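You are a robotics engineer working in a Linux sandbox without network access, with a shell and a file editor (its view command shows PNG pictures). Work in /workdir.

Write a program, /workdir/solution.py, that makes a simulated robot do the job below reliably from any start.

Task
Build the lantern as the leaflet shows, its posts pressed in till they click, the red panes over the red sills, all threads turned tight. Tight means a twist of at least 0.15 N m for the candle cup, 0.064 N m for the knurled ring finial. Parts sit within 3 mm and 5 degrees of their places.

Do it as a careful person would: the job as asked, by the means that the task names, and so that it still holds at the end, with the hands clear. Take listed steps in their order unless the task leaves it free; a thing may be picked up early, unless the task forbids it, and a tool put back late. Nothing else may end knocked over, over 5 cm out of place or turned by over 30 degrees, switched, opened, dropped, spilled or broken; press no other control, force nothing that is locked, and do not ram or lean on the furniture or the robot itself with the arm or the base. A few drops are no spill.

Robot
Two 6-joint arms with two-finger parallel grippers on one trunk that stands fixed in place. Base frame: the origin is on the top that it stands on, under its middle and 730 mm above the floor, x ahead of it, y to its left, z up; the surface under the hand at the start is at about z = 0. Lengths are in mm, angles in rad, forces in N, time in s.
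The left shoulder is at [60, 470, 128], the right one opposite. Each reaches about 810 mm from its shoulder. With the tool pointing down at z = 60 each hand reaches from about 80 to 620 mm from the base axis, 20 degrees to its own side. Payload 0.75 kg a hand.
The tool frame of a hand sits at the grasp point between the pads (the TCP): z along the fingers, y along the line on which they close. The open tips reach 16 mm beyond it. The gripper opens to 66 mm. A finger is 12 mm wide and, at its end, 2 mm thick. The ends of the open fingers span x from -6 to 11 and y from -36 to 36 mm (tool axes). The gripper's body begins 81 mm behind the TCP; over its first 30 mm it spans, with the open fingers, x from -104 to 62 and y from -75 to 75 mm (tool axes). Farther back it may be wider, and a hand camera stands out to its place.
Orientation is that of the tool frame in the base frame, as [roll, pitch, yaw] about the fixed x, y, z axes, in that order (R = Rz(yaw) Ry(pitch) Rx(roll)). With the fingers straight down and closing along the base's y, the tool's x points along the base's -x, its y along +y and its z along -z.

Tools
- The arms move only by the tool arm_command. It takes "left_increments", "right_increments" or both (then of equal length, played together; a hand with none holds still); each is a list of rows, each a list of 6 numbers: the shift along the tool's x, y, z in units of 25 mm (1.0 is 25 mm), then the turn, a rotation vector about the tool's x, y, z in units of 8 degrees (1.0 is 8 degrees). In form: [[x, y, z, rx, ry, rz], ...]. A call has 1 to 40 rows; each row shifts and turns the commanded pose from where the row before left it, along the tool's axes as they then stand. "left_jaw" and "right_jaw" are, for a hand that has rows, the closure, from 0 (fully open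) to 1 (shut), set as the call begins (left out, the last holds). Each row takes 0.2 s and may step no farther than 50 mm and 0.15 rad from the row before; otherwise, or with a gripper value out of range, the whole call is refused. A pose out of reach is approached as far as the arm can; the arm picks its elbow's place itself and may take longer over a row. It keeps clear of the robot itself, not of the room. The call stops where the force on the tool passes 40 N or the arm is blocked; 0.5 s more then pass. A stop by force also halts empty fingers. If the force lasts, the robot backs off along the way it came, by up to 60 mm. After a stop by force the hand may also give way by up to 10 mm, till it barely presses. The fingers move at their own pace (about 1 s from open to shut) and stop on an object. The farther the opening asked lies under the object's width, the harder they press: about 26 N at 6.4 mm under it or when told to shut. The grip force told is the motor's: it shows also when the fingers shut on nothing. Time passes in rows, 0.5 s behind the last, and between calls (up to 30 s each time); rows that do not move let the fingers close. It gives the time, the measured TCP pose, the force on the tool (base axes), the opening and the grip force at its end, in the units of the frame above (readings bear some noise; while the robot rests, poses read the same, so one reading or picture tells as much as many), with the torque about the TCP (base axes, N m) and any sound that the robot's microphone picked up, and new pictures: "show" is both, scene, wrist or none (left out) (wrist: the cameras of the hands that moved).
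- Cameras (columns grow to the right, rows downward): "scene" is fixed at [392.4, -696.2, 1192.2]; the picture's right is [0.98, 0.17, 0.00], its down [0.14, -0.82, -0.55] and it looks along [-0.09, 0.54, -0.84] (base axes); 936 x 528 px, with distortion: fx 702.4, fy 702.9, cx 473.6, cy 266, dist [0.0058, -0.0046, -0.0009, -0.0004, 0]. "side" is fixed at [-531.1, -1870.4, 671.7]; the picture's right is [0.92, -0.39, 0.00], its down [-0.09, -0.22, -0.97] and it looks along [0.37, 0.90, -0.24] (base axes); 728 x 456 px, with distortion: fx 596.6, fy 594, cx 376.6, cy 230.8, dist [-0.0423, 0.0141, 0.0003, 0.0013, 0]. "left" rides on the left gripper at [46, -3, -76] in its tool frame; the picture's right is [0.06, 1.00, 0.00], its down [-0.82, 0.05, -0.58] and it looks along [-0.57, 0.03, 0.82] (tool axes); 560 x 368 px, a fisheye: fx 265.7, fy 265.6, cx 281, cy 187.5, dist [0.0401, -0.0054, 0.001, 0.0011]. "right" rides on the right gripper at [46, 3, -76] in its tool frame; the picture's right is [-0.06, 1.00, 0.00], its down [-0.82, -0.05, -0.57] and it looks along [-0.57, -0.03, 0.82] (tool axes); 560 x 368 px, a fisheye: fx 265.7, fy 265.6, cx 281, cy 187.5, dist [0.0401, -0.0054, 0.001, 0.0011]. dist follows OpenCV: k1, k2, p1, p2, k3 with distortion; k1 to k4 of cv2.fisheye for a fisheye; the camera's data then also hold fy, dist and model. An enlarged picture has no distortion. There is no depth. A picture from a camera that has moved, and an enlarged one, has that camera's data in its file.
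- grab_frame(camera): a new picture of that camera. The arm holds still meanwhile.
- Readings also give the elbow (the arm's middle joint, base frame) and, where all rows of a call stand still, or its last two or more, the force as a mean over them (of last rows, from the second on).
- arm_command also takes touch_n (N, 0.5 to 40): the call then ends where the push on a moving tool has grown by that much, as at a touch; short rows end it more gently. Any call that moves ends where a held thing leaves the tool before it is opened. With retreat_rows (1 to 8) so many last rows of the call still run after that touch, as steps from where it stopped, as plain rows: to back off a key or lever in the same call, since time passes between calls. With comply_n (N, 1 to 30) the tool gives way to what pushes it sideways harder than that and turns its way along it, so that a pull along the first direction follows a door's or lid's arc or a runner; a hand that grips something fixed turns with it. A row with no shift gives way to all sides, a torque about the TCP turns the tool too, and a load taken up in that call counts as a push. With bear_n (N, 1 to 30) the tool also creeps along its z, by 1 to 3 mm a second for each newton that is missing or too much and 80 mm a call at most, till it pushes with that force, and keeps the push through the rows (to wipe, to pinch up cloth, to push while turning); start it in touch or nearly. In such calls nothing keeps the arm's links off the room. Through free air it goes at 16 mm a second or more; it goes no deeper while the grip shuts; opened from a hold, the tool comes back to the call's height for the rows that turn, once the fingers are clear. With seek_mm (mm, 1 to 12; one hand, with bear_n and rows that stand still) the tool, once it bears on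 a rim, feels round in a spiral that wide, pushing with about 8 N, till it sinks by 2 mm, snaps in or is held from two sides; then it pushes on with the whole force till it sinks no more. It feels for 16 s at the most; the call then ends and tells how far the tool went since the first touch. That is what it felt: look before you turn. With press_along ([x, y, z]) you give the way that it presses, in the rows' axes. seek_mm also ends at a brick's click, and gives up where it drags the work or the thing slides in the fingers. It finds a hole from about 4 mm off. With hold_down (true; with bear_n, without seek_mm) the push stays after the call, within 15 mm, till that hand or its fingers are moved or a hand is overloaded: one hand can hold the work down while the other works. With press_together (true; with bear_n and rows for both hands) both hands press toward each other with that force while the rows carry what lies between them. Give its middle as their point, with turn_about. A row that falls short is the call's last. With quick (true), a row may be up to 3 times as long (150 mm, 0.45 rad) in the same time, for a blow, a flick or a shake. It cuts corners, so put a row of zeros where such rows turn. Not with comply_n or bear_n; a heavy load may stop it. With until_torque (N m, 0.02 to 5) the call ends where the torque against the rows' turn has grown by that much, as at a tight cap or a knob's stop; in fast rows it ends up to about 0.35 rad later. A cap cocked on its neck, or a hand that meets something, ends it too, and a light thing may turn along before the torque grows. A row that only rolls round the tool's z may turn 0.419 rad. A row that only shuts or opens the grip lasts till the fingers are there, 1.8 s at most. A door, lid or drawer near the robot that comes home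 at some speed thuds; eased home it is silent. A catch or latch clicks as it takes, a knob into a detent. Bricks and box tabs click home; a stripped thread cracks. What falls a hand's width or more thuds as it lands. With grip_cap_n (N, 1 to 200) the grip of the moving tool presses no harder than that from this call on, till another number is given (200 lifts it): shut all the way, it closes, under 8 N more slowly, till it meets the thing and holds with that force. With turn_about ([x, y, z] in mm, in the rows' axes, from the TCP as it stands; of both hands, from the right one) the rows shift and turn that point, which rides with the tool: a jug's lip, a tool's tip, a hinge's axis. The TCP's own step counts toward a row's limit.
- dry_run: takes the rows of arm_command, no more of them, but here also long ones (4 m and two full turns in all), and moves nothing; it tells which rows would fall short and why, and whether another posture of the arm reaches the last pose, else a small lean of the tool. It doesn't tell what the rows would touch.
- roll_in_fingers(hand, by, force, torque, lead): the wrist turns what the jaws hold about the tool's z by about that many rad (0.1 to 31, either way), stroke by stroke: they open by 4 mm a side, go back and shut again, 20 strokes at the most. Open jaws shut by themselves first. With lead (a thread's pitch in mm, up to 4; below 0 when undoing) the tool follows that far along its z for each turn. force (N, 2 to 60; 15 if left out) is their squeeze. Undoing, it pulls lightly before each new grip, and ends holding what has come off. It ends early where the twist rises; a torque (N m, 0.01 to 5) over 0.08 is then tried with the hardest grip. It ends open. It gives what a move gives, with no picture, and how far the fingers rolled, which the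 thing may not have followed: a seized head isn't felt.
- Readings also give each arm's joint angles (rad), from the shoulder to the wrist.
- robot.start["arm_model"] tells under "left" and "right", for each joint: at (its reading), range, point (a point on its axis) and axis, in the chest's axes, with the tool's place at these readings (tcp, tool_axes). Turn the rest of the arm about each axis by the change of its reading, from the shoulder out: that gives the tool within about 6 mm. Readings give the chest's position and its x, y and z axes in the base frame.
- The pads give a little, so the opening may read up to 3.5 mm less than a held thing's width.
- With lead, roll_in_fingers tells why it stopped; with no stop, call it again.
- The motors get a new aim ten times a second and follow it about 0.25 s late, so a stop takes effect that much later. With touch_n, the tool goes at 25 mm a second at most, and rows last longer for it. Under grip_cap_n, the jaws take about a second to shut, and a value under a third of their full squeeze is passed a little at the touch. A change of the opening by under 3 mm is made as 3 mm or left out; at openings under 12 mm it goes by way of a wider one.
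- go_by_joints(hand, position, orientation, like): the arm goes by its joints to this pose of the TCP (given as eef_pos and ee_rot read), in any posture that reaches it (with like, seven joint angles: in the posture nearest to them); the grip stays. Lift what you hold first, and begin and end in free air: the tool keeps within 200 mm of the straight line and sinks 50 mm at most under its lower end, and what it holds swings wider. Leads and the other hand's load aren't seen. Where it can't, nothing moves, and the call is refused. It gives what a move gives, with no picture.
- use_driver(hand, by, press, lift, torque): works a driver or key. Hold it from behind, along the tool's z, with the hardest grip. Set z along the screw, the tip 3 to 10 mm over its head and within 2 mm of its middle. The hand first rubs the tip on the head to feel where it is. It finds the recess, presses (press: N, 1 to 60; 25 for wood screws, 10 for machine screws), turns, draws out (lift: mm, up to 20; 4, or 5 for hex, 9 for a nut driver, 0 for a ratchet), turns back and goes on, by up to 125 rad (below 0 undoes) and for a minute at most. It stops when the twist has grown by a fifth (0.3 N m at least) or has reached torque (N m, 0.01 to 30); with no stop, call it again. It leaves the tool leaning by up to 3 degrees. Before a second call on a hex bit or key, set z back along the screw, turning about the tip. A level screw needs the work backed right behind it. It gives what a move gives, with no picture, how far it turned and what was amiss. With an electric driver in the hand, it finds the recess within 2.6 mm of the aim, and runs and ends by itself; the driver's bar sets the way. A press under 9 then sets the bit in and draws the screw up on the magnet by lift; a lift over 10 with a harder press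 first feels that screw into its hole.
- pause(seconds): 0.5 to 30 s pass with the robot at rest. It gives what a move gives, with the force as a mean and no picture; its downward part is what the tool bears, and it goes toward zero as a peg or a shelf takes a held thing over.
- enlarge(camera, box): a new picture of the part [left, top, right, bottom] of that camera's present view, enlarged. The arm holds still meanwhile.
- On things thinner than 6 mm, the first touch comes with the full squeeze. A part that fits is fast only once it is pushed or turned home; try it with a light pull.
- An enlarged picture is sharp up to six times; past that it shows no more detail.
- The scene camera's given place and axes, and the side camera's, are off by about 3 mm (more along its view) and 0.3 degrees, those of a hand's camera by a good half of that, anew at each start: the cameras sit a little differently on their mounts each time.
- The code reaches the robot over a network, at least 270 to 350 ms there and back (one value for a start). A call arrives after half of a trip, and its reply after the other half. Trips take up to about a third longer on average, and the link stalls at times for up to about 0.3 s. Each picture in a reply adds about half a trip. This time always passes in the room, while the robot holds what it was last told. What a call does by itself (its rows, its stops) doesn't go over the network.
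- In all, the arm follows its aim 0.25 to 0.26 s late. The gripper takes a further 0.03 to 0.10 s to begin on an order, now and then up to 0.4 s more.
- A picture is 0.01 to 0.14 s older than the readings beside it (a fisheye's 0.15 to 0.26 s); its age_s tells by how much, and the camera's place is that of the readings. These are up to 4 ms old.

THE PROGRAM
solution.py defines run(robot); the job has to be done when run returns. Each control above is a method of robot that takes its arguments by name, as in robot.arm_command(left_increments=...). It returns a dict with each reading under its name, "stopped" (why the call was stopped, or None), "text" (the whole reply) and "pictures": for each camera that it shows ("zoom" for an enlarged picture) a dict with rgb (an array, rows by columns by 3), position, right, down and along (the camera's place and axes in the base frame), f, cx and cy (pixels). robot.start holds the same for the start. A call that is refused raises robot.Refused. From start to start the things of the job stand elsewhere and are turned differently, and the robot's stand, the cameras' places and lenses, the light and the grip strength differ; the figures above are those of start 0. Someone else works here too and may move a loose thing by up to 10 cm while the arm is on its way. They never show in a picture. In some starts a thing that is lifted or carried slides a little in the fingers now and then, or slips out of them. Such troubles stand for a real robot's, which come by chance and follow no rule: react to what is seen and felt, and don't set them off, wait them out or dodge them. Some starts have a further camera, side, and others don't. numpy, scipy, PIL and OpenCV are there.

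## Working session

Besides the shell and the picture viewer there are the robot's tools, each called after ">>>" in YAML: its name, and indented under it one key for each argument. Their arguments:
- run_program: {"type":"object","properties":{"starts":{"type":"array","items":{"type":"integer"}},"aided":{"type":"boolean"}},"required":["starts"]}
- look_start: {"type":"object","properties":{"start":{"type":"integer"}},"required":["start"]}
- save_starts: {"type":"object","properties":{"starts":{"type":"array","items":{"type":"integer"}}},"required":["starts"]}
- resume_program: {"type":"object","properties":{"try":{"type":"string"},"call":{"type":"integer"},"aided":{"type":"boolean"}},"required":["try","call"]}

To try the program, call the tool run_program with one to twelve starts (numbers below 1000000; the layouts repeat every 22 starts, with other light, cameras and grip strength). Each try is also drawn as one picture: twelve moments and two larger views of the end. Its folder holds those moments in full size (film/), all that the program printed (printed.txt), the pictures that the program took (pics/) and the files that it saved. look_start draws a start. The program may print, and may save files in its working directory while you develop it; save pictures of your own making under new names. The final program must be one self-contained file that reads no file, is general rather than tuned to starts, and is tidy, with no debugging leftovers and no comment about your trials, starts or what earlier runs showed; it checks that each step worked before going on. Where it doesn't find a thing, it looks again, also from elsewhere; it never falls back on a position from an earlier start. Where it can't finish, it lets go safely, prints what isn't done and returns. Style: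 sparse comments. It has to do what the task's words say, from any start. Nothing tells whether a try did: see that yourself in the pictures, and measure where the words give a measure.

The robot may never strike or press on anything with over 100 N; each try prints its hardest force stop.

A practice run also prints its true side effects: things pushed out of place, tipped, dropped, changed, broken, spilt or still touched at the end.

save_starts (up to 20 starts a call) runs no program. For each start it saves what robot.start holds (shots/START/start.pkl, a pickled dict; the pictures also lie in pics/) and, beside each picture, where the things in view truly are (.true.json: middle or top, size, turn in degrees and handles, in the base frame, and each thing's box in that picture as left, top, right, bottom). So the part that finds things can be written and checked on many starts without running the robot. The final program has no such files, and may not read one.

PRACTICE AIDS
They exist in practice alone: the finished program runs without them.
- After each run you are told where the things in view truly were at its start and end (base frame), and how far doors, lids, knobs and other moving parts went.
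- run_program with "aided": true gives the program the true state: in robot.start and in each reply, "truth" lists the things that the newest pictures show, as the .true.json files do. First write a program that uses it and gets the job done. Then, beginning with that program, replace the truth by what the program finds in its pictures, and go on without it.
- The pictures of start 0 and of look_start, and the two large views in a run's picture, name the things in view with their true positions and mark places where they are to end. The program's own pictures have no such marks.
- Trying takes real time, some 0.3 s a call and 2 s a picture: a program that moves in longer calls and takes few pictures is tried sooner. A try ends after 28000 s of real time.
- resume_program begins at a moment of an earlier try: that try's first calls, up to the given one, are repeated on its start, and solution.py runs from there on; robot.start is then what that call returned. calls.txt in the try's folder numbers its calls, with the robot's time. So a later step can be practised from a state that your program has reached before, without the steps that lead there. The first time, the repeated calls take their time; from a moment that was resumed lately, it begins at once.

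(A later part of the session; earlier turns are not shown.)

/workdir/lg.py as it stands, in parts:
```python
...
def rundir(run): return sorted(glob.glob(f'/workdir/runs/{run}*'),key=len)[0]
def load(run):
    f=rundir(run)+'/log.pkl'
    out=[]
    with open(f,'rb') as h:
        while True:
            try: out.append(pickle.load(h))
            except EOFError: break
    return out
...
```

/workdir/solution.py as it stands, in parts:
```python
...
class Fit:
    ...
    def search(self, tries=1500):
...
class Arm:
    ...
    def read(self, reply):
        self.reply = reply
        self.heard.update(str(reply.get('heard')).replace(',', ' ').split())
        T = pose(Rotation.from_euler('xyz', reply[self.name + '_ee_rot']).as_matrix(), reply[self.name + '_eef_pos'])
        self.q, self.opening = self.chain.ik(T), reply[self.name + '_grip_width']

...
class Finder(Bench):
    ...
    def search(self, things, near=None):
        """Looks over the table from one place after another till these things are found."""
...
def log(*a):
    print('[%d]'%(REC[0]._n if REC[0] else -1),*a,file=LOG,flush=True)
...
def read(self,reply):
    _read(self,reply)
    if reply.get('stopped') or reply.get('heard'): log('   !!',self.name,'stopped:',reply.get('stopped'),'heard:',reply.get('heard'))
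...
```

```bash
cd /workdir && grep -v "look\|fit \|guesses\|> travel\|> vantage\|> let_go\|> insert\|> bring\|settle\|> line_up\|> lower\|> take\|STEP" runs/016_start21/log.txt | cut -c1-130 | awk -F'[][]' '$2>=447' | sed 's/depth [0-9.]* //; s/  */ /g'
```

```text
[447] =track [ 0.3 -2.7 0. 0. 0. -0.6]
[447] CHECKPOINT post cpu 83 clock None
[457] =take red pane left lean 40 w 1.0 hold [-1.3 2. 0.9 -1.6 -0.9 -1.2]
[462] SEEN red pane [ -5.1 5.4 122. -0.1 1.6 0.7] F [ 4. -5. 1.]
[471] SEEN red pane [ -0. -0.4 113.8 -0.5 -0.2 -0.3] F [ 1. -2. 0.]
[473] SEEN red pane [ -0.1 -0.3 113.8 -0.5 -0.2 -0.3] F [ 1. -2. 0.]
[475] SEEN red pane [ -0. -0.4 113.8 -0.5 -0.2 -0.3] F [ 1. -2. 0.]
[479] SEEN red pane [ 0. 0.7 115.3 -0.3 -0. -0.3] F [-2. 2. -3.]
[482] SEEN red pane [ 1. 1.5 93.5 1.7 1.1 -0.7] F [-1. 3. -1.]
[485] SEEN red pane [ 0.8 0.8 50.5 -0.1 -0. 0.6] F [0. 1. 3.]
[488] SEEN red pane [ 3.1 -2.3 7. -1.2 -1.4 -2. ] F [2. 0. 1.]
[492] =examine red pane [-0.8 -0. 0.7 0.2 0.3 -0.1]
[493] =track [ 1.1 -0.8 0. 0. 0. -0.4]
[493] CHECKPOINT red pane cpu 89 clock None
[502] =take brass pane left lean 60 w 1.2 hold [-3. -0.1 0.7 -0.3 -0.5 -1. ]
[506] SEEN brass pane [ -1.3 3.5 122.6 -0.5 -0.6 -0.1] F [-0. -1. 1.]
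[516] SEEN brass pane [ -0.5 -1. 115.5 -1.1 -0.3 0.2] F [-0. 3. -3.]
[525] SEEN brass pane [ 0.3 0.1 114.6 -0.7 -0.3 -0. ] F [-0. 1. -2.]
[527] SEEN brass pane [ 0.4 0.3 114.5 -0.6 -0.3 -0. ] F [-0. 1. -2.]
[530] SEEN brass pane [ 0.4 -0.2 98.2 1.2 0.4 -0.2] F [-2. 5. 4.]
[532] SEEN brass pane [ 0.9 0.5 96.9 1.2 0.4 2.3] F [-2. 5. 4.]
[542] SEEN brass pane [ -0.8 -1.1 115.2 -1.2 0.1 0.2] F [ 0. 0. -2.]
[547] SEEN brass pane [ -0.1 1.3 115.3 -0.3 -0. -0.3] F [ 0. -0. -1.]
[550] SEEN brass pane [ -0.1 -0.9 102. 1. 0.1 -1.9] F [-2. 4. 5.]
[552] SEEN brass pane [ 0.4 -0.5 101.6 1.3 -0.1 -0.9] F [-2. 4. 5.]
[558] SEEN brass pane [ -1. -1.2 117.2 -0.8 -0.6 -3. ] F [ 1. -2. -0.]
[562] SEEN brass pane [ 0.3 0.4 115.8 -0.1 -0.5 0.9] F [-0. 0. 1.]
[568] SEEN brass pane [ -0.5 0.7 115.3 0.2 -0.5 0.4] F [ 0. -0. 0.]
[571] SEEN brass pane [ 0. 1. 92.1 3. 0. 0.4] F [-1. 4. -1.]
[571] < insert cpu 8.4
[574] SEEN brass pane [ 0. 0. 50.6 0.1 0.1 0.5] F [-3. 4. 4.]
[578] =examine brass pane [-0.2 0.5 0.5 0.1 0.1 -0. ]
[579] =track [ 0.5 -0.8 0. 0. 0. -0.4]
[579] CHECKPOINT brass pane cpu 99 clock None
[588] =take brass pane right lean 50 w 1.2 hold [ 0. 1. -0.5 -0.6 -0.5 -0.3]
[592] SEEN brass pane [ -0.1 -0.4 124. -0.1 1. -0.5] F [2. 9. 2.]
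[602] SEEN brass pane [ 0.6 -0.1 114.9 0.3 0.1 -0.1] F [ 1. 2. -1.]
[605] SEEN brass pane [ -0.1 -0.8 113.9 0. 0.3 -0.1] F [ 0. 2. -0.]
[608] SEEN brass pane [ 0. -0.2 96.8 -1.1 0.7 -0.4] F [ 0. -1. 2.]
[611] SEEN brass pane [ 0.1 1.1 57.2 -0.2 -0.8 1.1] F [ 4. 10. 2.]
[614] SEEN brass pane [-4.3 -0.1 10.8 0. 4.4 -0.4] F [-1. 5. 3.]
[618] =examine brass pane [ 1.5 -0.9 -0.2 -0.7 -0.2 -0.2]
[619] =track [ 0.2 0.4 0. 0. 0. -0.7]
[619] CHECKPOINT brass pane cpu 104 clock None
[627] =take red pane right lean 30 w 1.2 hold [-4.5 0.4 3.5 0.5 -2.8 0.6]
[630] SEEN red pane [ -3.8 0. 123.5 -1.3 2.5 -0.8] F [5. 8. 2.]
[639] SEEN red pane [ -0.2 -0.8 114. 0.7 -0.1 0.3] F [1. 1. 1.]
[642] SEEN red pane [ 1.4 1.6 102.3 -0. 0.2 0.5] F [-4. -4. 6.]
[644] SEEN red pane [ 1.6 1.6 102.2 -0.1 0.1 0.5] F [-4. -4. 6.]
[651] SEEN red pane [ 0.1 -0.5 113.7 0.4 -0.3 -0.5] F [-0. -1. -2.]
[654] SEEN red pane [ 0.7 -0.4 94.6 -1.7 0.5 -0.8] F [-2. -4. 1.]
[657] SEEN red pane [ 0.9 -1.2 51.7 -0.5 -0.1 -0.5] F [3. 3. 1.]
[660] SEEN red pane [ 1.1 -2.4 7.4 -1.4 -0.2 -0.5] F [ 1. -1. 2.]
[664] =examine red pane [ 0.1 -0.4 0.5 -0.4 -0.1 0. ]
[665] =track [ 3.4 -1.2 0. 0. 0. -0.7]
[665] CHECKPOINT red pane cpu 109 clock None
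[674] =take brass pane right lean 40 w 1.2 hold [-0.7 0.3 2.3 0.5 -1.1 -0.1]
[678] SEEN brass pane [ 6. -5.6 124.9 -2.7 -0.5 -2.1] F [-6. -6. -4.]
[688] SEEN brass pane [ -0.6 0.7 114.5 0.1 -0.4 0.2] F [ 2. 2. -1.]
[693] SEEN brass pane [ -0.1 -0.6 113.7 -0.2 -0.5 -0.2] F [ 0. 0. -0.]
[696] SEEN brass pane [ 0.1 0.2 100.6 -0.6 0.7 0. ] F [-4. -6. 2.]
[698] SEEN brass pane [ -0.9 1.9 101.7 0.8 1.1 1.1] F [-4. -6. 2.]
[703] SEEN brass pane [ -0.2 -0.2 115. 0.6 -0.5 -0.1] F [ 0. 0. -1.]
[706] SEEN brass pane [ 0.9 -1.1 92.4 -2.4 0.6 -0.9] F [-1. -0. 0.]
[709] SEEN brass pane [ 0.9 -2.5 52. 0.1 1.1 -1.1] F [6. 5. 1.]
[712] SEEN brass pane [ 2.1 3.6 9. 1.8 -0.4 1.7] F [3. 1. 3.]
[716] =examine brass pane [-2.2 0.1 0.4 0.5 1.7 -0.2]
[717] =track [ 1.8 -0.6 0. 0. 0. -0.1]
[717] CHECKPOINT brass pane cpu 115 clock None
[726] =take red pane right lean 20 w 1.2 hold [ 1.1 0.8 -0.6 0.1 0.5 1.3]
[731] SEEN red pane [ 2.2 4.3 123.4 2.6 -0.9 1.8] F [-4. -7. -5.]
[741] SEEN red pane [ -2.1 -0.2 112.3 0.3 0.2 -0. ] F [-4. -6. -4.]
[750] SEEN red pane [ -0.9 -2. 115.1 -0.2 0.1 -0. ] F [-3. -5. -2.]
[759] SEEN red pane [ -0.5 -4.5 115.7 -0.1 -0.2 -0. ] F [5. 9. 3.]
[765] SEEN red pane [ -0.5 0.1 114.3 0.9 -0.2 0.3] F [ 0. -1. -1.]
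[768] SEEN red pane [ 0.2 0.8 96.4 -0.4 0.6 0.2] F [-0. -1. 1.]
[771] SEEN red pane [ 0.4 -2.9 56.1 -1.8 -0.4 0.3] F [ 2. 5. -0.]
[774] SEEN red pane [ 1.2 -1.3 12.3 -0.6 -0.6 0.1] F [2. 2. 2.]
[778] =examine red pane [-0.3 -0.1 -0.3 -0.1 -0.3 0.5]
[779] =track [-1.8 -2.4 0. 0. 0. 0.2]
[779] CHECKPOINT red pane cpu 119 clock None
[788] =take crown ring left lean 0 w 11.4 hold [ 0.2 0.6 -0.5 0.3 -0.1 -0.2]
[793] SEEN crown ring [ 1.8 -0.4 21.8 0.6 -0.8 0.6] F [ 5. -6. 0.]
[797] SEEN crown ring [-0.8 -0.4 13.2 0.1 -0.2 0.3] F [-2. 3. -4.]
[800] SEEN crown ring [-0. -0. 3.5 0.5 0.6 0.3] F [-2. 6. -1.]
[804] =examine crown ring [ 0.7 -0.5 0.5 0. -0.1 -0.2]
[805] =track [ 0.3 -1.4 0. 0. 0. -0.1]
[805] CHECKPOINT crown ring cpu 123 clock None
[815] =take dome left lean 20 w 23.2 hold [ 0.6 0.8 -1.8 -0.1 -0.1 -0. ]
[818] SEEN dome [ 2.9 1.7 24.9 -0.2 -1.1 1.2] F [ 4. -8. 2.]
[828] SEEN dome [-0. 1.5 12.1 0.2 -0.2 0.3] F [-0. 0. -3.]
[837] SEEN dome [ 1.3 -1.2 11.8 -0.6 -0.6 0.3] F [ 2. -2. -2.]
[846] SEEN dome [-0.7 -2. 10.6 -0.9 -0.3 0. ] F [-2. 3. -3.]
[849] SEEN dome [ 0. -0.3 10.5 -0.5 -0.4 0.1] F [ 0. 0. -3.]
[854] SEEN dome [-0.7 -0.3 10.2 -0.5 -0.3 -0.2] F [ 2. -2. -0.]
[857] SEEN dome [-0.1 -1. 1.3 0. -0. -0.3] F [0. 1. 1.]
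[860] =examine dome [ 0.5 -0.3 0.5 0.1 -0.2 -0.1]
[861] =track [ 0.4 -0.9 0. 0. 0. -0.2]
[861] CHECKPOINT dome cpu 127 clock None
[870] =take finial right lean 70 w 23.6 hold [-0. -0.4 -0.1 -0.3 0.5 -0.4]
[876] SEEN finial [-0.1 1.8 20.5 -0.5 -0.1 -0. ] F [2. 9. 0.]
[882] SEEN finial [ 1. 0.2 6.6 1.4 -2.4 0. ] F [ 0. -0. -2.]
[892] SEEN finial [ 0.3 0.4 6.1 -0. -0.1 0. ] F [ 2. 7. -4.]
[898] SEEN finial [ 0.1 0.1 6. 0.2 -0.2 0. ] F [ 2. 10. -1.]
[903] SEEN finial [ 0.1 -0.1 6.1 -0.3 -0.3 0. ] F [ 2. 5. -2.]
[909] SEEN finial [ 0.1 -0.5 6.1 0.2 -0.6 0. ] F [ 0. 2. -3.]
[913] SEEN finial [ 0.1 -0.4 6.1 -1.4 -0.3 0. ] F [-0. -4. -4.]
[922] =turn 0.08 lean 40 span 2.3 [-9. 5. 0.]
[925] TURNED 0.86195826346951 2.2500000000000004 [ 0.4 0. 5.5 -0.7 -0.4 0. ]
[930] =turn 0.07 lean 40 span 2.3 [-8. 4. 0.]
[933] TURNED 1.0749569247460828 2.2500000000000004 [ 0.5 -0.1 5.2 -0.7 -0.5 -0. ]
[937] =turn 0.11 lean 40 span 2.3 [-7. 6. -0.]
[940] TURNED 1.4692655974182438 2.2500000000000004 [ 0.6 -0. 4.7 -0.8 -0.3 0. ]
[942] =turn 0.10 lean 40 span 2.3 [-6. 1. 1.]
[945] TURNED 1.0507497888793187 2.2500000000000004 [ 0.5 -0.1 4.3 -0.7 -0.4 0. ]
[949] =turn 0.10 lean 40 span 2.3 [-8. 3. -1.]
[952] TURNED 0.6364263364694656 2.2500000000000004 [ 0.3 -0.1 4.1 -0.2 -0.6 -0. ]
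[955] =turn 0.07 lean 40 span 2.3 [-7. 3. 0.]
[958] TURNED 1.677771633808419 2.2500000000000004 [ 0.4 -0.2 3.8 -0.8 -0.5 0. ]
[961] =turn 0.10 lean 40 span 2.3 [-5. 1. 1.]
[964] TURNED 1.408357111100983 2.2500000000000004 [ 0.3 0. 3.4 -0.8 -0.4 0. ]
[969] =turn 0.09 lean 40 span 2.3 [-7. 2. -1.]
[972] TURNED 0.6535834328365457 2.2500000000000004 [ 0.2 -0. 3.1 -0.5 -0.7 -0. ]
[976] =turn 0.09 lean 40 span 2.3 [-6. 3. -0.]
[979] TURNED 1.075819148478259 2.2500000000000004 [ 0.2 -0.1 2.8 -0.6 -0.7 0. ]
[982] =turn 0.12 lean 40 span 2.3 [-6. 1. 1.]
[985] TURNED 1.3619837515635806 2.2500000000000004 [-0.1 -0.2 2.5 -0.5 -0.5 0. ]
[990] =turn 0.06 lean 40 span 2.3 [-5. 2. 1.]
[993] TURNED 1.2059584465893802 2.2500000000000004 [-0.3 -0.6 2.2 0.1 -0.3 -0. ]
[997] =turn 0.14 lean 40 span 2.3 [-6. 3. 0.]
[1000] TURNED 0.7694252259975365 2.2500000000000004 [-0.3 -0.3 1.8 0.3 -0.3 -0. ]
[1005] =turn 0.13 lean 40 span 2.3 [-6. 3. 0.]
[1008] TURNED 0.7622970353689371 2.2500000000000004 [-0.3 -0.1 1.6 0.4 -0.2 -0. ]
[1010] =turn 0.08 lean 40 span 2.3 [-7. 4. 0.]
[1013] TURNED 1.7825082490160464 2.2500000000000004 [-0.1 -0.2 1.2 0.1 -0.4 0. ]
[1016] =turn 0.09 lean 40 span 2.3 [-8. 5. 0.]
[1019] TURNED 0.5831498595875526 2.2500000000000004 [ 0.1 0.1 1. 0.5 -0.4 -0. ]
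[1023] =turn 0.11 lean 40 span 2.3 [-6. 2. -0.]
[1026] TURNED 0.9657499884274059 2.2500000000000004 [-0.1 0.1 0.8 0.2 -0.5 0. ]
[1029] =turn 0.16 lean 40 span 2.3 [-6. 5. 1.]
[1032] TURNED 1.418460505197563 2.2500000000000004 [-0.2 -0.2 0.3 0.3 -0.4 -0. ]
[1037] =turn 0.16 lean 40 span 2.3 [-9. 6. 1.]
[1040] TURNED 0.7427480910220783 2.2500000000000004 [-0.1 -0. 0.2 0.5 -0.1 -0. ]
[1042] =turn 0.20 lean 40 span 2.3 [-7. 4. -0.]
[1045] TURNED 2.1155480035813694 2.2500000000000004 [-0. -0.2 0.2 0.2 -0.4 -0. ]
[1050] =turn 0.19 lean 40 span 2.3 [-7. 4. 1.]
[1053] TURNED 0.27633179280017717 2.2500000000000004 [-0.3 -0.2 0.2 0.6 0.1 -0. ]
[1056] =track [ 1.8 -1.8 0. 0. 0. -1.3]
[1056] CHECKPOINT finial cpu 141 clock None
[1056] cpu 141.456675036
```

```bash
cd /workdir && cat > tm.py <<'E'
import sys; from lg import *
import re
run=sys.argv[1]; L=load(run)
cps=[(int(m[1]),m[2]) for m in re.finditer(r'\[(\d+)\] CHECKPOINT (.*) cpu',open(rundir(run)+'/log.txt').read())]+[(L[-1]['n'],'end')]
clock=lambda e:float(re.search(r'clock: ([\d.]+)',e['r']['text'])[1]) if 'clock' in e['r'].get('text','') else None
a=0; c0=clock(L[0]) or 0
for n,name in cps:
    S=[e for e in L if a<e['n']<=n]; a=n
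    if not S: continue
    m=[e for e in S if e['name']=='arm_command']; p=[e for e in S if e['name']=='grab_frame']; z=[e for e in S if e['name']=='enlarge']
    c=max([clock(e) or 0 for e in S]+[c0]); rows=sum(len(v) for e in m for k,v in e['kw'].items() if k.endswith('increments'))
    print('%-11s moves %3d rows %4d %5.0fs | grabs %2d %4.0fs | zooms %2d %4.0fs | sim %4.0fs'%(name,len(m),rows,sum(e['dt'] for e in m),len(p),sum(e['dt'] for e in p),len(z),sum(e['dt'] for e in z),c-c0)); c0=c
E
python tm.py 016_start21; python tm.py 016_start10; python tm.py 016_start12; ls -la --time-style=full-iso runs/013_start*/solution.py runs/013_start*/log.txt | awk '{print $7,$9}' | cut -c1-8,19-
```

```text
survey      moves   9 rows  157    47s | grabs 13   17s | zooms 13   40s | sim   85s
candle cup  moves  99 rows  965   659s | grabs 19   21s | zooms  3    6s | sim  313s
candle      moves  15 rows  139    69s | grabs  7    9s | zooms  4    7s | sim   48s
post        moves  41 rows  309   226s | grabs 11   18s | zooms  8   20s | sim  111s
post        moves  28 rows  214   125s | grabs 11   16s | zooms  8   15s | sim   82s
post        moves  30 rows  211   143s | grabs  8   11s | zooms  5   10s | sim   81s
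post        moves  28 rows  226   173s | grabs  7   11s | zooms  4    9s | sim   79s
post        moves  23 rows  163   141s | grabs 11   17s | zooms  8   17s | sim   69s
post        moves  23 rows  160   113s | grabs  7    9s | zooms  4    9s | sim   62s
red pane    moves  25 rows  204   149s | grabs 12   20s | zooms  9   19s | sim   77s
brass pane  moves  51 rows  395   232s | grabs 19   29s | zooms 16   30s | sim  147s
brass pane  moves  23 rows  218   109s | grabs 10   12s | zooms  7   13s | sim   76s
red pane    moves  25 rows  221   114s | grabs 12   17s | zooms  9   17s | sim   80s
brass pane  moves  29 rows  235   129s | grabs 13   17s | zooms 10   20s | sim   87s
red pane    moves  41 rows  320   187s | grabs 12   15s | zooms  9   18s | sim  112s
crown ring  moves  15 rows  130    70s | grabs  7    8s | zooms  4    7s | sim   47s
dome        moves  37 rows  237   138s | grabs 11   16s | zooms  8   19s | sim   91s
finial      moves 156 rows 2173  2669s | grabs 32   34s | zooms  7   12s | sim  631s
survey      moves   8 rows  111    40s | grabs 12   17s | zooms 10   35s | sim   74s
end         moves  86 rows  885   641s | grabs 13   16s | zooms  3    7s | sim  278s
survey      moves  27 rows  477   157s | grabs 31   38s | zooms 32   94s | sim  241s
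end         moves  24 rows  437   144s | grabs 24   25s | zooms 28   68s | sim  196s
15:29:55 runs/013_start0/log.txt
15:29:07 runs/013_start0/solution.py
15:30:09 runs/013_start1/log.txt
15:29:19 runs/013_start1/solution.py
15:29:59 runs/013_start11/log.txt
15:29:08 runs/013_start11/solution.py
15:29:47 runs/013_start14/log.txt
15:28:55 runs/013_start14/solution.py
15:30:04 runs/013_start16/log.txt
15:29:18 runs/013_start16/solution.py
15:29:42 runs/013_start2/log.txt
15:28:55 runs/013_start2/solution.py
15:29:41 runs/013_start3/log.txt
15:28:53 runs/013_start3/solution.py
15:30:03 runs/013_start6/log.txt
15:29:06 runs/013_start6/solution.py
15:29:59 runs/013_start7/log.txt
15:29:08 runs/013_start7/solution.py
15:29:42 runs/013_start9/log.txt
15:28:54 runs/013_start9/solution.py
```

```bash
cd /workdir && export OMP_NUM_THREADS=1 OPENBLAS_NUM_THREADS=1; awk -F'[][]' '$2>=1010' runs/016_start21/log.txt | grep "look\|fit\|TURNED" | cut -c1-150; python runv.py 016_start21 '[925,933,940,1019,1026,1032,1040,1045,1053]' 'cols=3,w=560,kit=False'
```

```text
[1013]   look left  score 0.81 corr [ 0.4 -0.2  0.4 -0.   0.1  0. ] sd [0.3 0.2 0.2 0.1 0.3 0.3]
[1013]     fit FINIAL score 0.79/0.65 n 122 x [  0.2  -0.   -0.3   0.    0.  -37.7] sd [0.4 0.1 0.2 0.4 0.5 2.7]
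[1013] TURNED 1.7825082490160464 2.2500000000000004 [-0.1 -0.2  1.2  0.1 -0.4  0. ]
[1019]   look left  score 0.79 corr [ 0.1 -0.1  0.   0.   0.1  0.1] sd [0.3 0.2 0.2 0.1 0.3 0.3]
[1019]     fit FINIAL score 0.64/0.44 n 112 x [ 0.2  0.2 -0.3  0.1 -0.2 31. ] sd [0.4 0.1 0.2 0.4 0.5 1.1]
[1019] TURNED 0.5831498595875526 2.2500000000000004 [ 0.1  0.1  1.   0.5 -0.4 -0. ]
[1026]   look left  score 0.75 corr [ 0.6 -0.5 -0.1 -0.   0.1  0.1] sd [0.3 0.2 0.2 0.1 0.3 0.3]
[1026]     fit FINIAL score 0.80/0.54 n 108 x [-0.2  0.  -0.2 -0.3 -0.2  9.1] sd [0.5 0.1 0.2 0.3 0.5 0.6]
[1026] TURNED 0.9657499884274059 2.2500000000000004 [-0.1  0.1  0.8  0.2 -0.5  0. ]
[1032]   look left  score 0.70 corr [-0.1  0.2 -0.1 -0.   0.   0. ] sd [0.3 0.2 0.2 0.2 0.3 0.3]
[1032]     fit FINIAL score 0.74/0.56 n 119 x [ -0.1  -0.3  -0.5   0.2   0.2 -16.8] sd [0.4 0.1 0.2 0.4 0.5 3.5]
[1032] TURNED 1.418460505197563 2.2500000000000004 [-0.2 -0.2  0.3  0.3 -0.4 -0. ]
[1040]   look left  score 0.73 corr [-0.1  0.6  0.   0.  -0.1  0.2] sd [0.3 0.2 0.2 0.2 0.3 0.3]
[1040]     fit FINIAL score 0.61/0.49 n 112 x [ 0.2  0.2 -0.   0.   0.1 21.9] sd [0.5 0.1 0.2 0.4 0.5 1.2]
[1040] TURNED 0.7427480910220783 2.2500000000000004 [-0.1 -0.   0.2  0.5 -0.1 -0. ]
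[1045]   look left  score 0.72 corr [ 0.1 -0.1  0.   0.1  0.   0.1] sd [0.3 0.2 0.2 0.2 0.3 0.3]
[1045]     fit FINIAL score 0.68/0.53 n 121 x [  0.   -0.1  -0.    0.2   0.2 -56.8] sd [0.4 0.1 0.2 0.4 0.5 4.4]
[1045] TURNED 2.1155480035813694 2.2500000000000004 [-0.  -0.2  0.2  0.2 -0.4 -0. ]
[1053]   look left  score 0.70 corr [ 0.1  0.1 -0.1  0.  -0.1  0.1] sd [0.3 0.2 0.2 0.2 0.3 0.3]
[1053]     fit FINIAL score 0.74/0.57 n 120 x [-0.1 -0.1 -0.   0.1  0.  48.6] sd [0.4 0.1 0.2 0.4 0.5 4.2]
[1053] TURNED 0.27633179280017717 2.2500000000000004 [-0.3 -0.2  0.2  0.6  0.1 -0. ]
[1056]   look left  score 0.87 corr [ 1.2  0.2  0.  -0.2  0.1 -0.5] sd [1.3 1.6 1.3 0.1 0.2 0.2]
```

View /workdir/v/a.png

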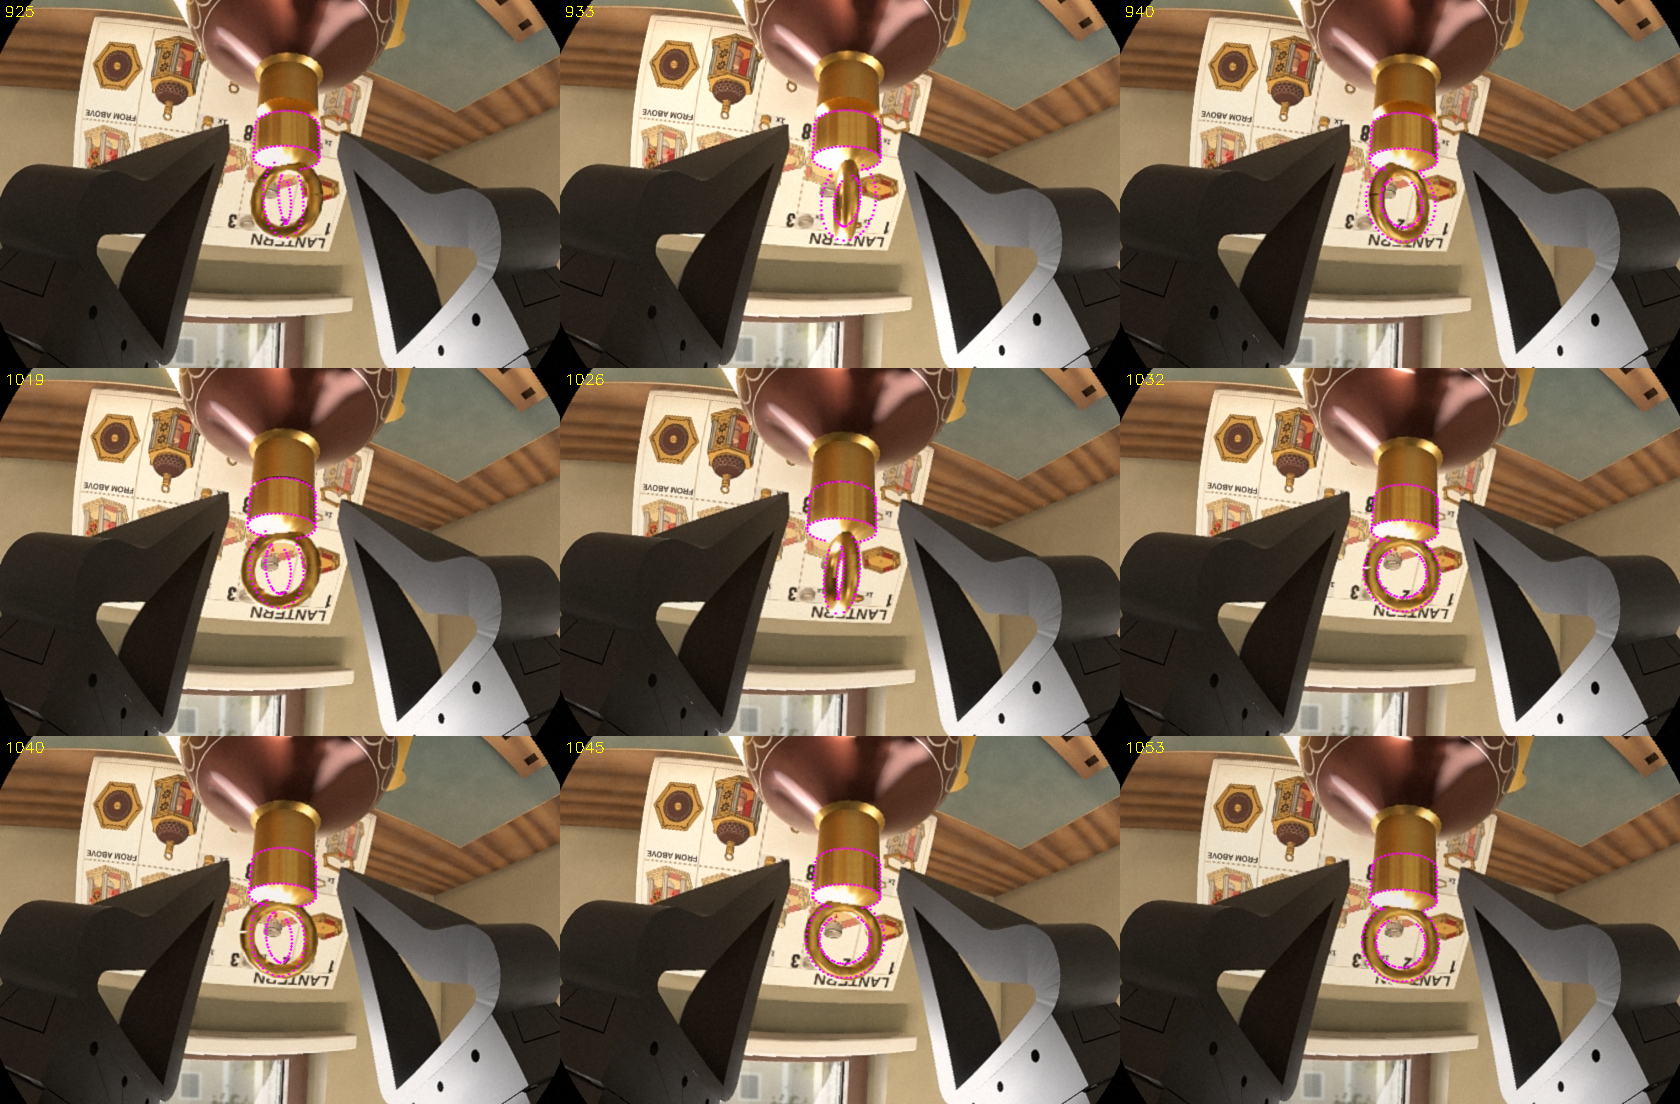

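```bash
cd /workdir && export OMP_NUM_THREADS=1 OPENBLAS_NUM_THREADS=1; awk -F'[][]' '$2>=30' runs/016_start10/log.txt | grep "look\|fit\|TURNED" | cut -c1-150; grep "guesses candle cup\|FOUND" runs/016_start12/log.txt | cut -c1-110 | head -42; python runv.py 016_start10 'range(55,133)' 'cols=3,w=560,kit=True'; python runv.py 016_start12 'range(1,16)' 'cols=4,w=420,plain=True,out="v/b.png"'
```

```text
[30]   look left  score 0.62 corr [-0.7 -0.2 -0.7 -0.1  0.   0.1] sd [0.4 0.2 0.6 0.1 0.1 0.1]
[30]     fit BASE score 0.69/0.66 n 403 x [-0.6  0.3  0.   0.   0.   0.3] sd [0.2 0.4 0.4 0.2 0.2 0.2]
[32]   look left  score 0.82 corr [ 0.4 -0.4  0.5  0.   0.3 -0. ] sd [0.3 0.3 0.4 0.1 0.2 0.1]
[32]     fit CUP score 0.73/0.60 n 128 x [-2.2 -1.5  0.1  0.1  0.9  0.1] sd [0.3 0.4 0.6 1.3 1.2 3.2]
[35]   look left  score 0.80 corr [ 0.2 -0.4  0.1 -0.   0.2  0.1] sd [0.2 0.2 0.3 0.1 0.2 0.1]
[35]     fit CUP score 0.75/0.65 n 154 x [ 0.  -0.3 -0.4 -0.  -0.1  0.1] sd [0.2 0.2 0.3 0.6 0.6 1.5]
[39]   look left  score 0.80 corr [-0.1  0.3  0.   0.  -0.1  0. ] sd [0.2 0.2 0.5 0.2 0.2 0.1]
[39]     fit CUP score 0.61/0.52 n 145 x [-2.1  0.6  1.8 -0.8  5.4 -0.2] sd [0.3 0.1 0.4 0.7 0.6 1.6]
[42]   look left  score 0.81 corr [-0.7  0.5 -0.7 -0.2 -0.   0.3] sd [0.2 0.2 0.1 0.2 0.2 0.1]
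[42]     fit CUP score 0.81/0.76 n 154 x [ 1.8 -0.2  0.1  0.5 -7.8  0.6] sd [0.2 0.1 0.3 0.7 0.6 1.5]
[43]   look right zoom score 0.91 corr [ 0.8 -0.2 -1.  -0.   0.1  0.2] sd [0.2 0.1 0.2 0.  0.  0. ]
[43]     fit CUP score 0.85/0.54 n 192 x [-0.6 -0.  -0.  -0.3  2.5 -0.3] sd [0.2 0.1 0.2 0.2 0.2 1.6]
[47]   look left  score 0.84 corr [-0.1 -0.3  0.4 -0.1 -0.2  0. ] sd [0.2 0.2 0.1 0.2 0.2 0.1]
[47]     fit CUP score 0.82/0.74 n 155 x [ 0.6  0.  -0.   0.4 -3.  -0.2] sd [0.2 0.1 0.3 0.6 0.5 1.5]
[48]   look right zoom score 0.91 corr [-0.   0.2  0.  -0.  -0.  -0. ] sd [0.2 0.1 0.2 0.  0.  0. ]
[48]     fit CUP score 0.84/0.49 n 192 x [-0.7  0.1  0.1 -0.4  3.1 -0.3] sd [0.2 0.1 0.2 0.2 0.2 1.6]
[50]   look left  score 0.82 corr [ 0.2 -0.4  0.2 -0.  -0.   0.2] sd [0.1 0.1 0.1 0.2 0.2 0.1]
[50]     fit CUP score 0.79/0.73 n 152 x [ 0.4 -0.   0.1  0.2 -3.   0.3] sd [0.2 0.1 0.3 0.7 0.6 1.5]
[51]   look right zoom score 0.91 corr [ 0.9 -0.5  0.   0.  -0.   0.3] sd [0.2 0.1 0.2 0.  0.  0. ]
[51]     fit CUP score 0.85/0.53 n 182 x [-0.6  0.1  0.1 -0.5  3.2 -0.4] sd [0.2 0.1 0.2 0.3 0.2 1.6]
[55]   look left  score 0.82 corr [ 0.4 -0.1 -0.3  0.1 -0.2  0.5] sd [0.3 0.2 0.1 0.2 0.2 0.1]
[55]     fit CUP score 0.76/0.68 n 149 x [-0.3 -0.   0.9  0.2 -0.   0.2] sd [0.1 0.2 0.3 0.5 0.5 3. ]
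[69]   look left  score 0.82 corr [-0.5  0.6  0.3  0.2 -0.2  0.2] sd [0.2 0.1 0.1 0.2 0.2 0.1]
[69]     fit CUP score 0.78/0.72 n 175 x [-0.2 -0.1 -1.   0.2 -0.   0.1] sd [0.1 0.2 0.2 0.4 0.4 2.5]
[82]   look left  score 0.82 corr [-0.3  0.4  0.2 -0.   0.   0.1] sd [0.2 0.1 0.1 0.1 0.2 0.1]
[82]     fit CUP score 0.75/0.68 n 186 x [-0.1 -0.1 -0.7  0.2  0.1 -0.1] sd [0.1 0.2 0.2 0.4 0.4 2.4]
[94]   look left  score 0.85 corr [-0.2  0.2 -0.  -0.1  0.   0.1] sd [0.2 0.1 0.1 0.1 0.2 0.1]
[94]     fit CUP score 0.72/0.68 n 181 x [ 0.   0.2 -0.8  0.1  0.1 -0. ] sd [0.1 0.2 0.2 0.4 0.4 2.6]
[106]   look left  score 0.81 corr [ 0.7 -0.1 -0.3  0.1 -0.  -0.1] sd [0.2 0.1 0.1 0.1 0.2 0.1]
[106]     fit CUP score 0.75/0.67 n 183 x [-0.1 -0.1 -0.7 -0.1 -0.1  0.5] sd [0.1 0.2 0.2 0.4 0.4 2.5]
[119]   look left  score 0.79 corr [1.3 0.1 0.  0.  0.2 0.5] sd [0.2 0.1 0.1 0.1 0.2 0.1]
[119]     fit CUP score 0.71/0.67 n 172 x [ 0.2  0.1 -0.6  0.1  0.1 -0.8] sd [0.1 0.2 0.2 0.4 0.4 2.7]
[132]   look left  score 0.21 corr [0. 0. 0. 0. 0. 0.] sd [1.9 1.9 1.8 0.5 0.5 0.4]
[132]     fit CUP score 0.24/0.15 n 163 x [ 0.2 -0.1  0.1  0.1 -0.1  1.7] sd [0.2 0.3 0.4 0.5 0.5 4.1]
[6]    guesses candle cup 0.50/0.71[503, 52, 18] 0.44/0.79[507, 124, 18]
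[7]    guesses candle cup 0.35/0.39[501, 55, 18] 0.32/0.37[508, 59, 18]
[8]    guesses candle cup 0.34/0.66[513, 124, 19] 0.23/0.67[507, 128, 17]
[12]    guesses candle cup 0.38/0.52[162, 243, 30] 0.28/0.46[324, 483, 15]
[13]    guesses candle cup 0.18/0.27[154, 233, 18] 0.15/0.23[170, 238, 29]
[16]    guesses candle cup 0.41/0.64[139, 188, 18] 0.40/0.69[146, 189, 18]
[17]    guesses candle cup 0.29/0.36[141, 188, 19] 0.24/0.32[140, 184, 13]
[20]    guesses candle cup 0.42/0.63[147, -324, 28] 0.42/0.59[152, -316, 30]
[21]    guesses candle cup 0.19/0.32[151, -332, 25] 0.16/0.22[147, -323, 29]
[23]    guesses candle cup 0.41/0.52[142, -326, 17] 0.38/0.51[141, -324, 18]
[24]    guesses candle cup 0.30/0.38[140, -332, 14] 0.25/0.31[142, -324, 17]
[26]    guesses candle cup 0.49/0.56[132, -300, 19] 0.47/0.53[143, -302, 15]
[27]    guesses candle cup 0.28/0.34[130, -303, 18] 0.25/0.37[139, -301, 6]
[29]    guesses candle cup 0.38/0.78[290, -27, 28] 0.34/0.62[272, 1, 30]
[30]    guesses candle cup 0.26/0.55[276, -19, 28] 0.24/0.37[274, -19, 25]
[31]    guesses candle cup 0.31/0.49[273, -16, 28] 0.22/0.48[275, -2, 27]
[33]    guesses candle cup 0.48/0.70[139, 149, 17] 0.47/0.64[274, 52, 28]
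[34]    guesses candle cup 0.26/0.39[139, 151, 17] 0.23/0.37[145, 156, 20]
[35]    guesses candle cup 0.28/0.32[276, 50, 28] 0.26/0.36[274, 53, 29]
[37]    guesses candle cup 0.35/0.58[274, 52, 29] 0.32/0.58[274, 55, 28]
[38]    guesses candle cup 0.27/0.35[275, 52, 26] 0.24/0.29[276, 52, 30]
[40]    guesses candle cup 0.23/0.64[209, 450, 30] 0.23/0.84[201, 486, 18]
[42]    guesses candle cup 0.33/0.43[292, -574, 18] 0.31/0.46[293, -572, 19]
[44]    guesses candle cup 0.55/0.73[136, 155, 17] 0.29/0.51[136, 154, 18]
[45]    guesses candle cup 0.32/0.36[137, 155, 17] 0.21/0.34[136, 155, 21]
[47]    guesses candle cup 0.42/0.61[503, 52, 18] 0.42/0.63[376, 116, 27]
[48]    guesses candle cup 0.42/0.46[500, 58, 19] 0.39/0.44[502, 56, 18]
[49]    guesses candle cup 0.32/0.40[362, 124, 30] 0.13/0.63[368, 117, 29]
[51]    guesses candle cup 0.46/0.66[410, 266, 28] 0.40/0.65[251, 54, 28]
[52]    guesses candle cup 0.24/0.28[410, 266, 27] 0.20/0.30[411, 269, 28]
[53]    guesses candle cup 0.22/0.33[254, 63, 29] 0.16/0.36[250, 66, 30]
[55]    guesses candle cup 0.36/0.43[411, 278, 30] 0.28/0.76[444, 257, 31]
[56]    guesses candle cup 0.16/0.22[411, 279, 29] 0.14/0.22[410, 277, 29]
[58]    guesses candle cup 0.50/0.59[143, 182, 17] 0.45/0.54[140, 184, 17]
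[59]    guesses candle cup 0.30/0.33[142, 184, 20] 0.29/0.32[145, 184, 19]
[61]    guesses candle cup 0.46/0.64[139, 131, 16] 0.38/0.59[344, 82, 25]
[62]    guesses candle cup 0.28/0.41[139, 131, 15] 0.28/0.54[136, 136, 17]
[63]    guesses candle cup 0.38/0.49[342, 82, 30] 0.36/0.63[341, 82, 33]
[65]    guesses candle cup 0.41/0.49[152, -307, 23] 0.31/0.45[161, -305, 29]
[66]    guesses candle cup 0.41/0.42[162, -317, 19] 0.39/0.41[162, -317, 20]
[68]    guesses candle cup 0.25/0.64[396, -512, 18] 0.22/0.59[279, -70, 30]
[70]    guesses candle cup 0.45/0.63[499, 48, 19] 0.45/0.62[422, 180, 29]
```

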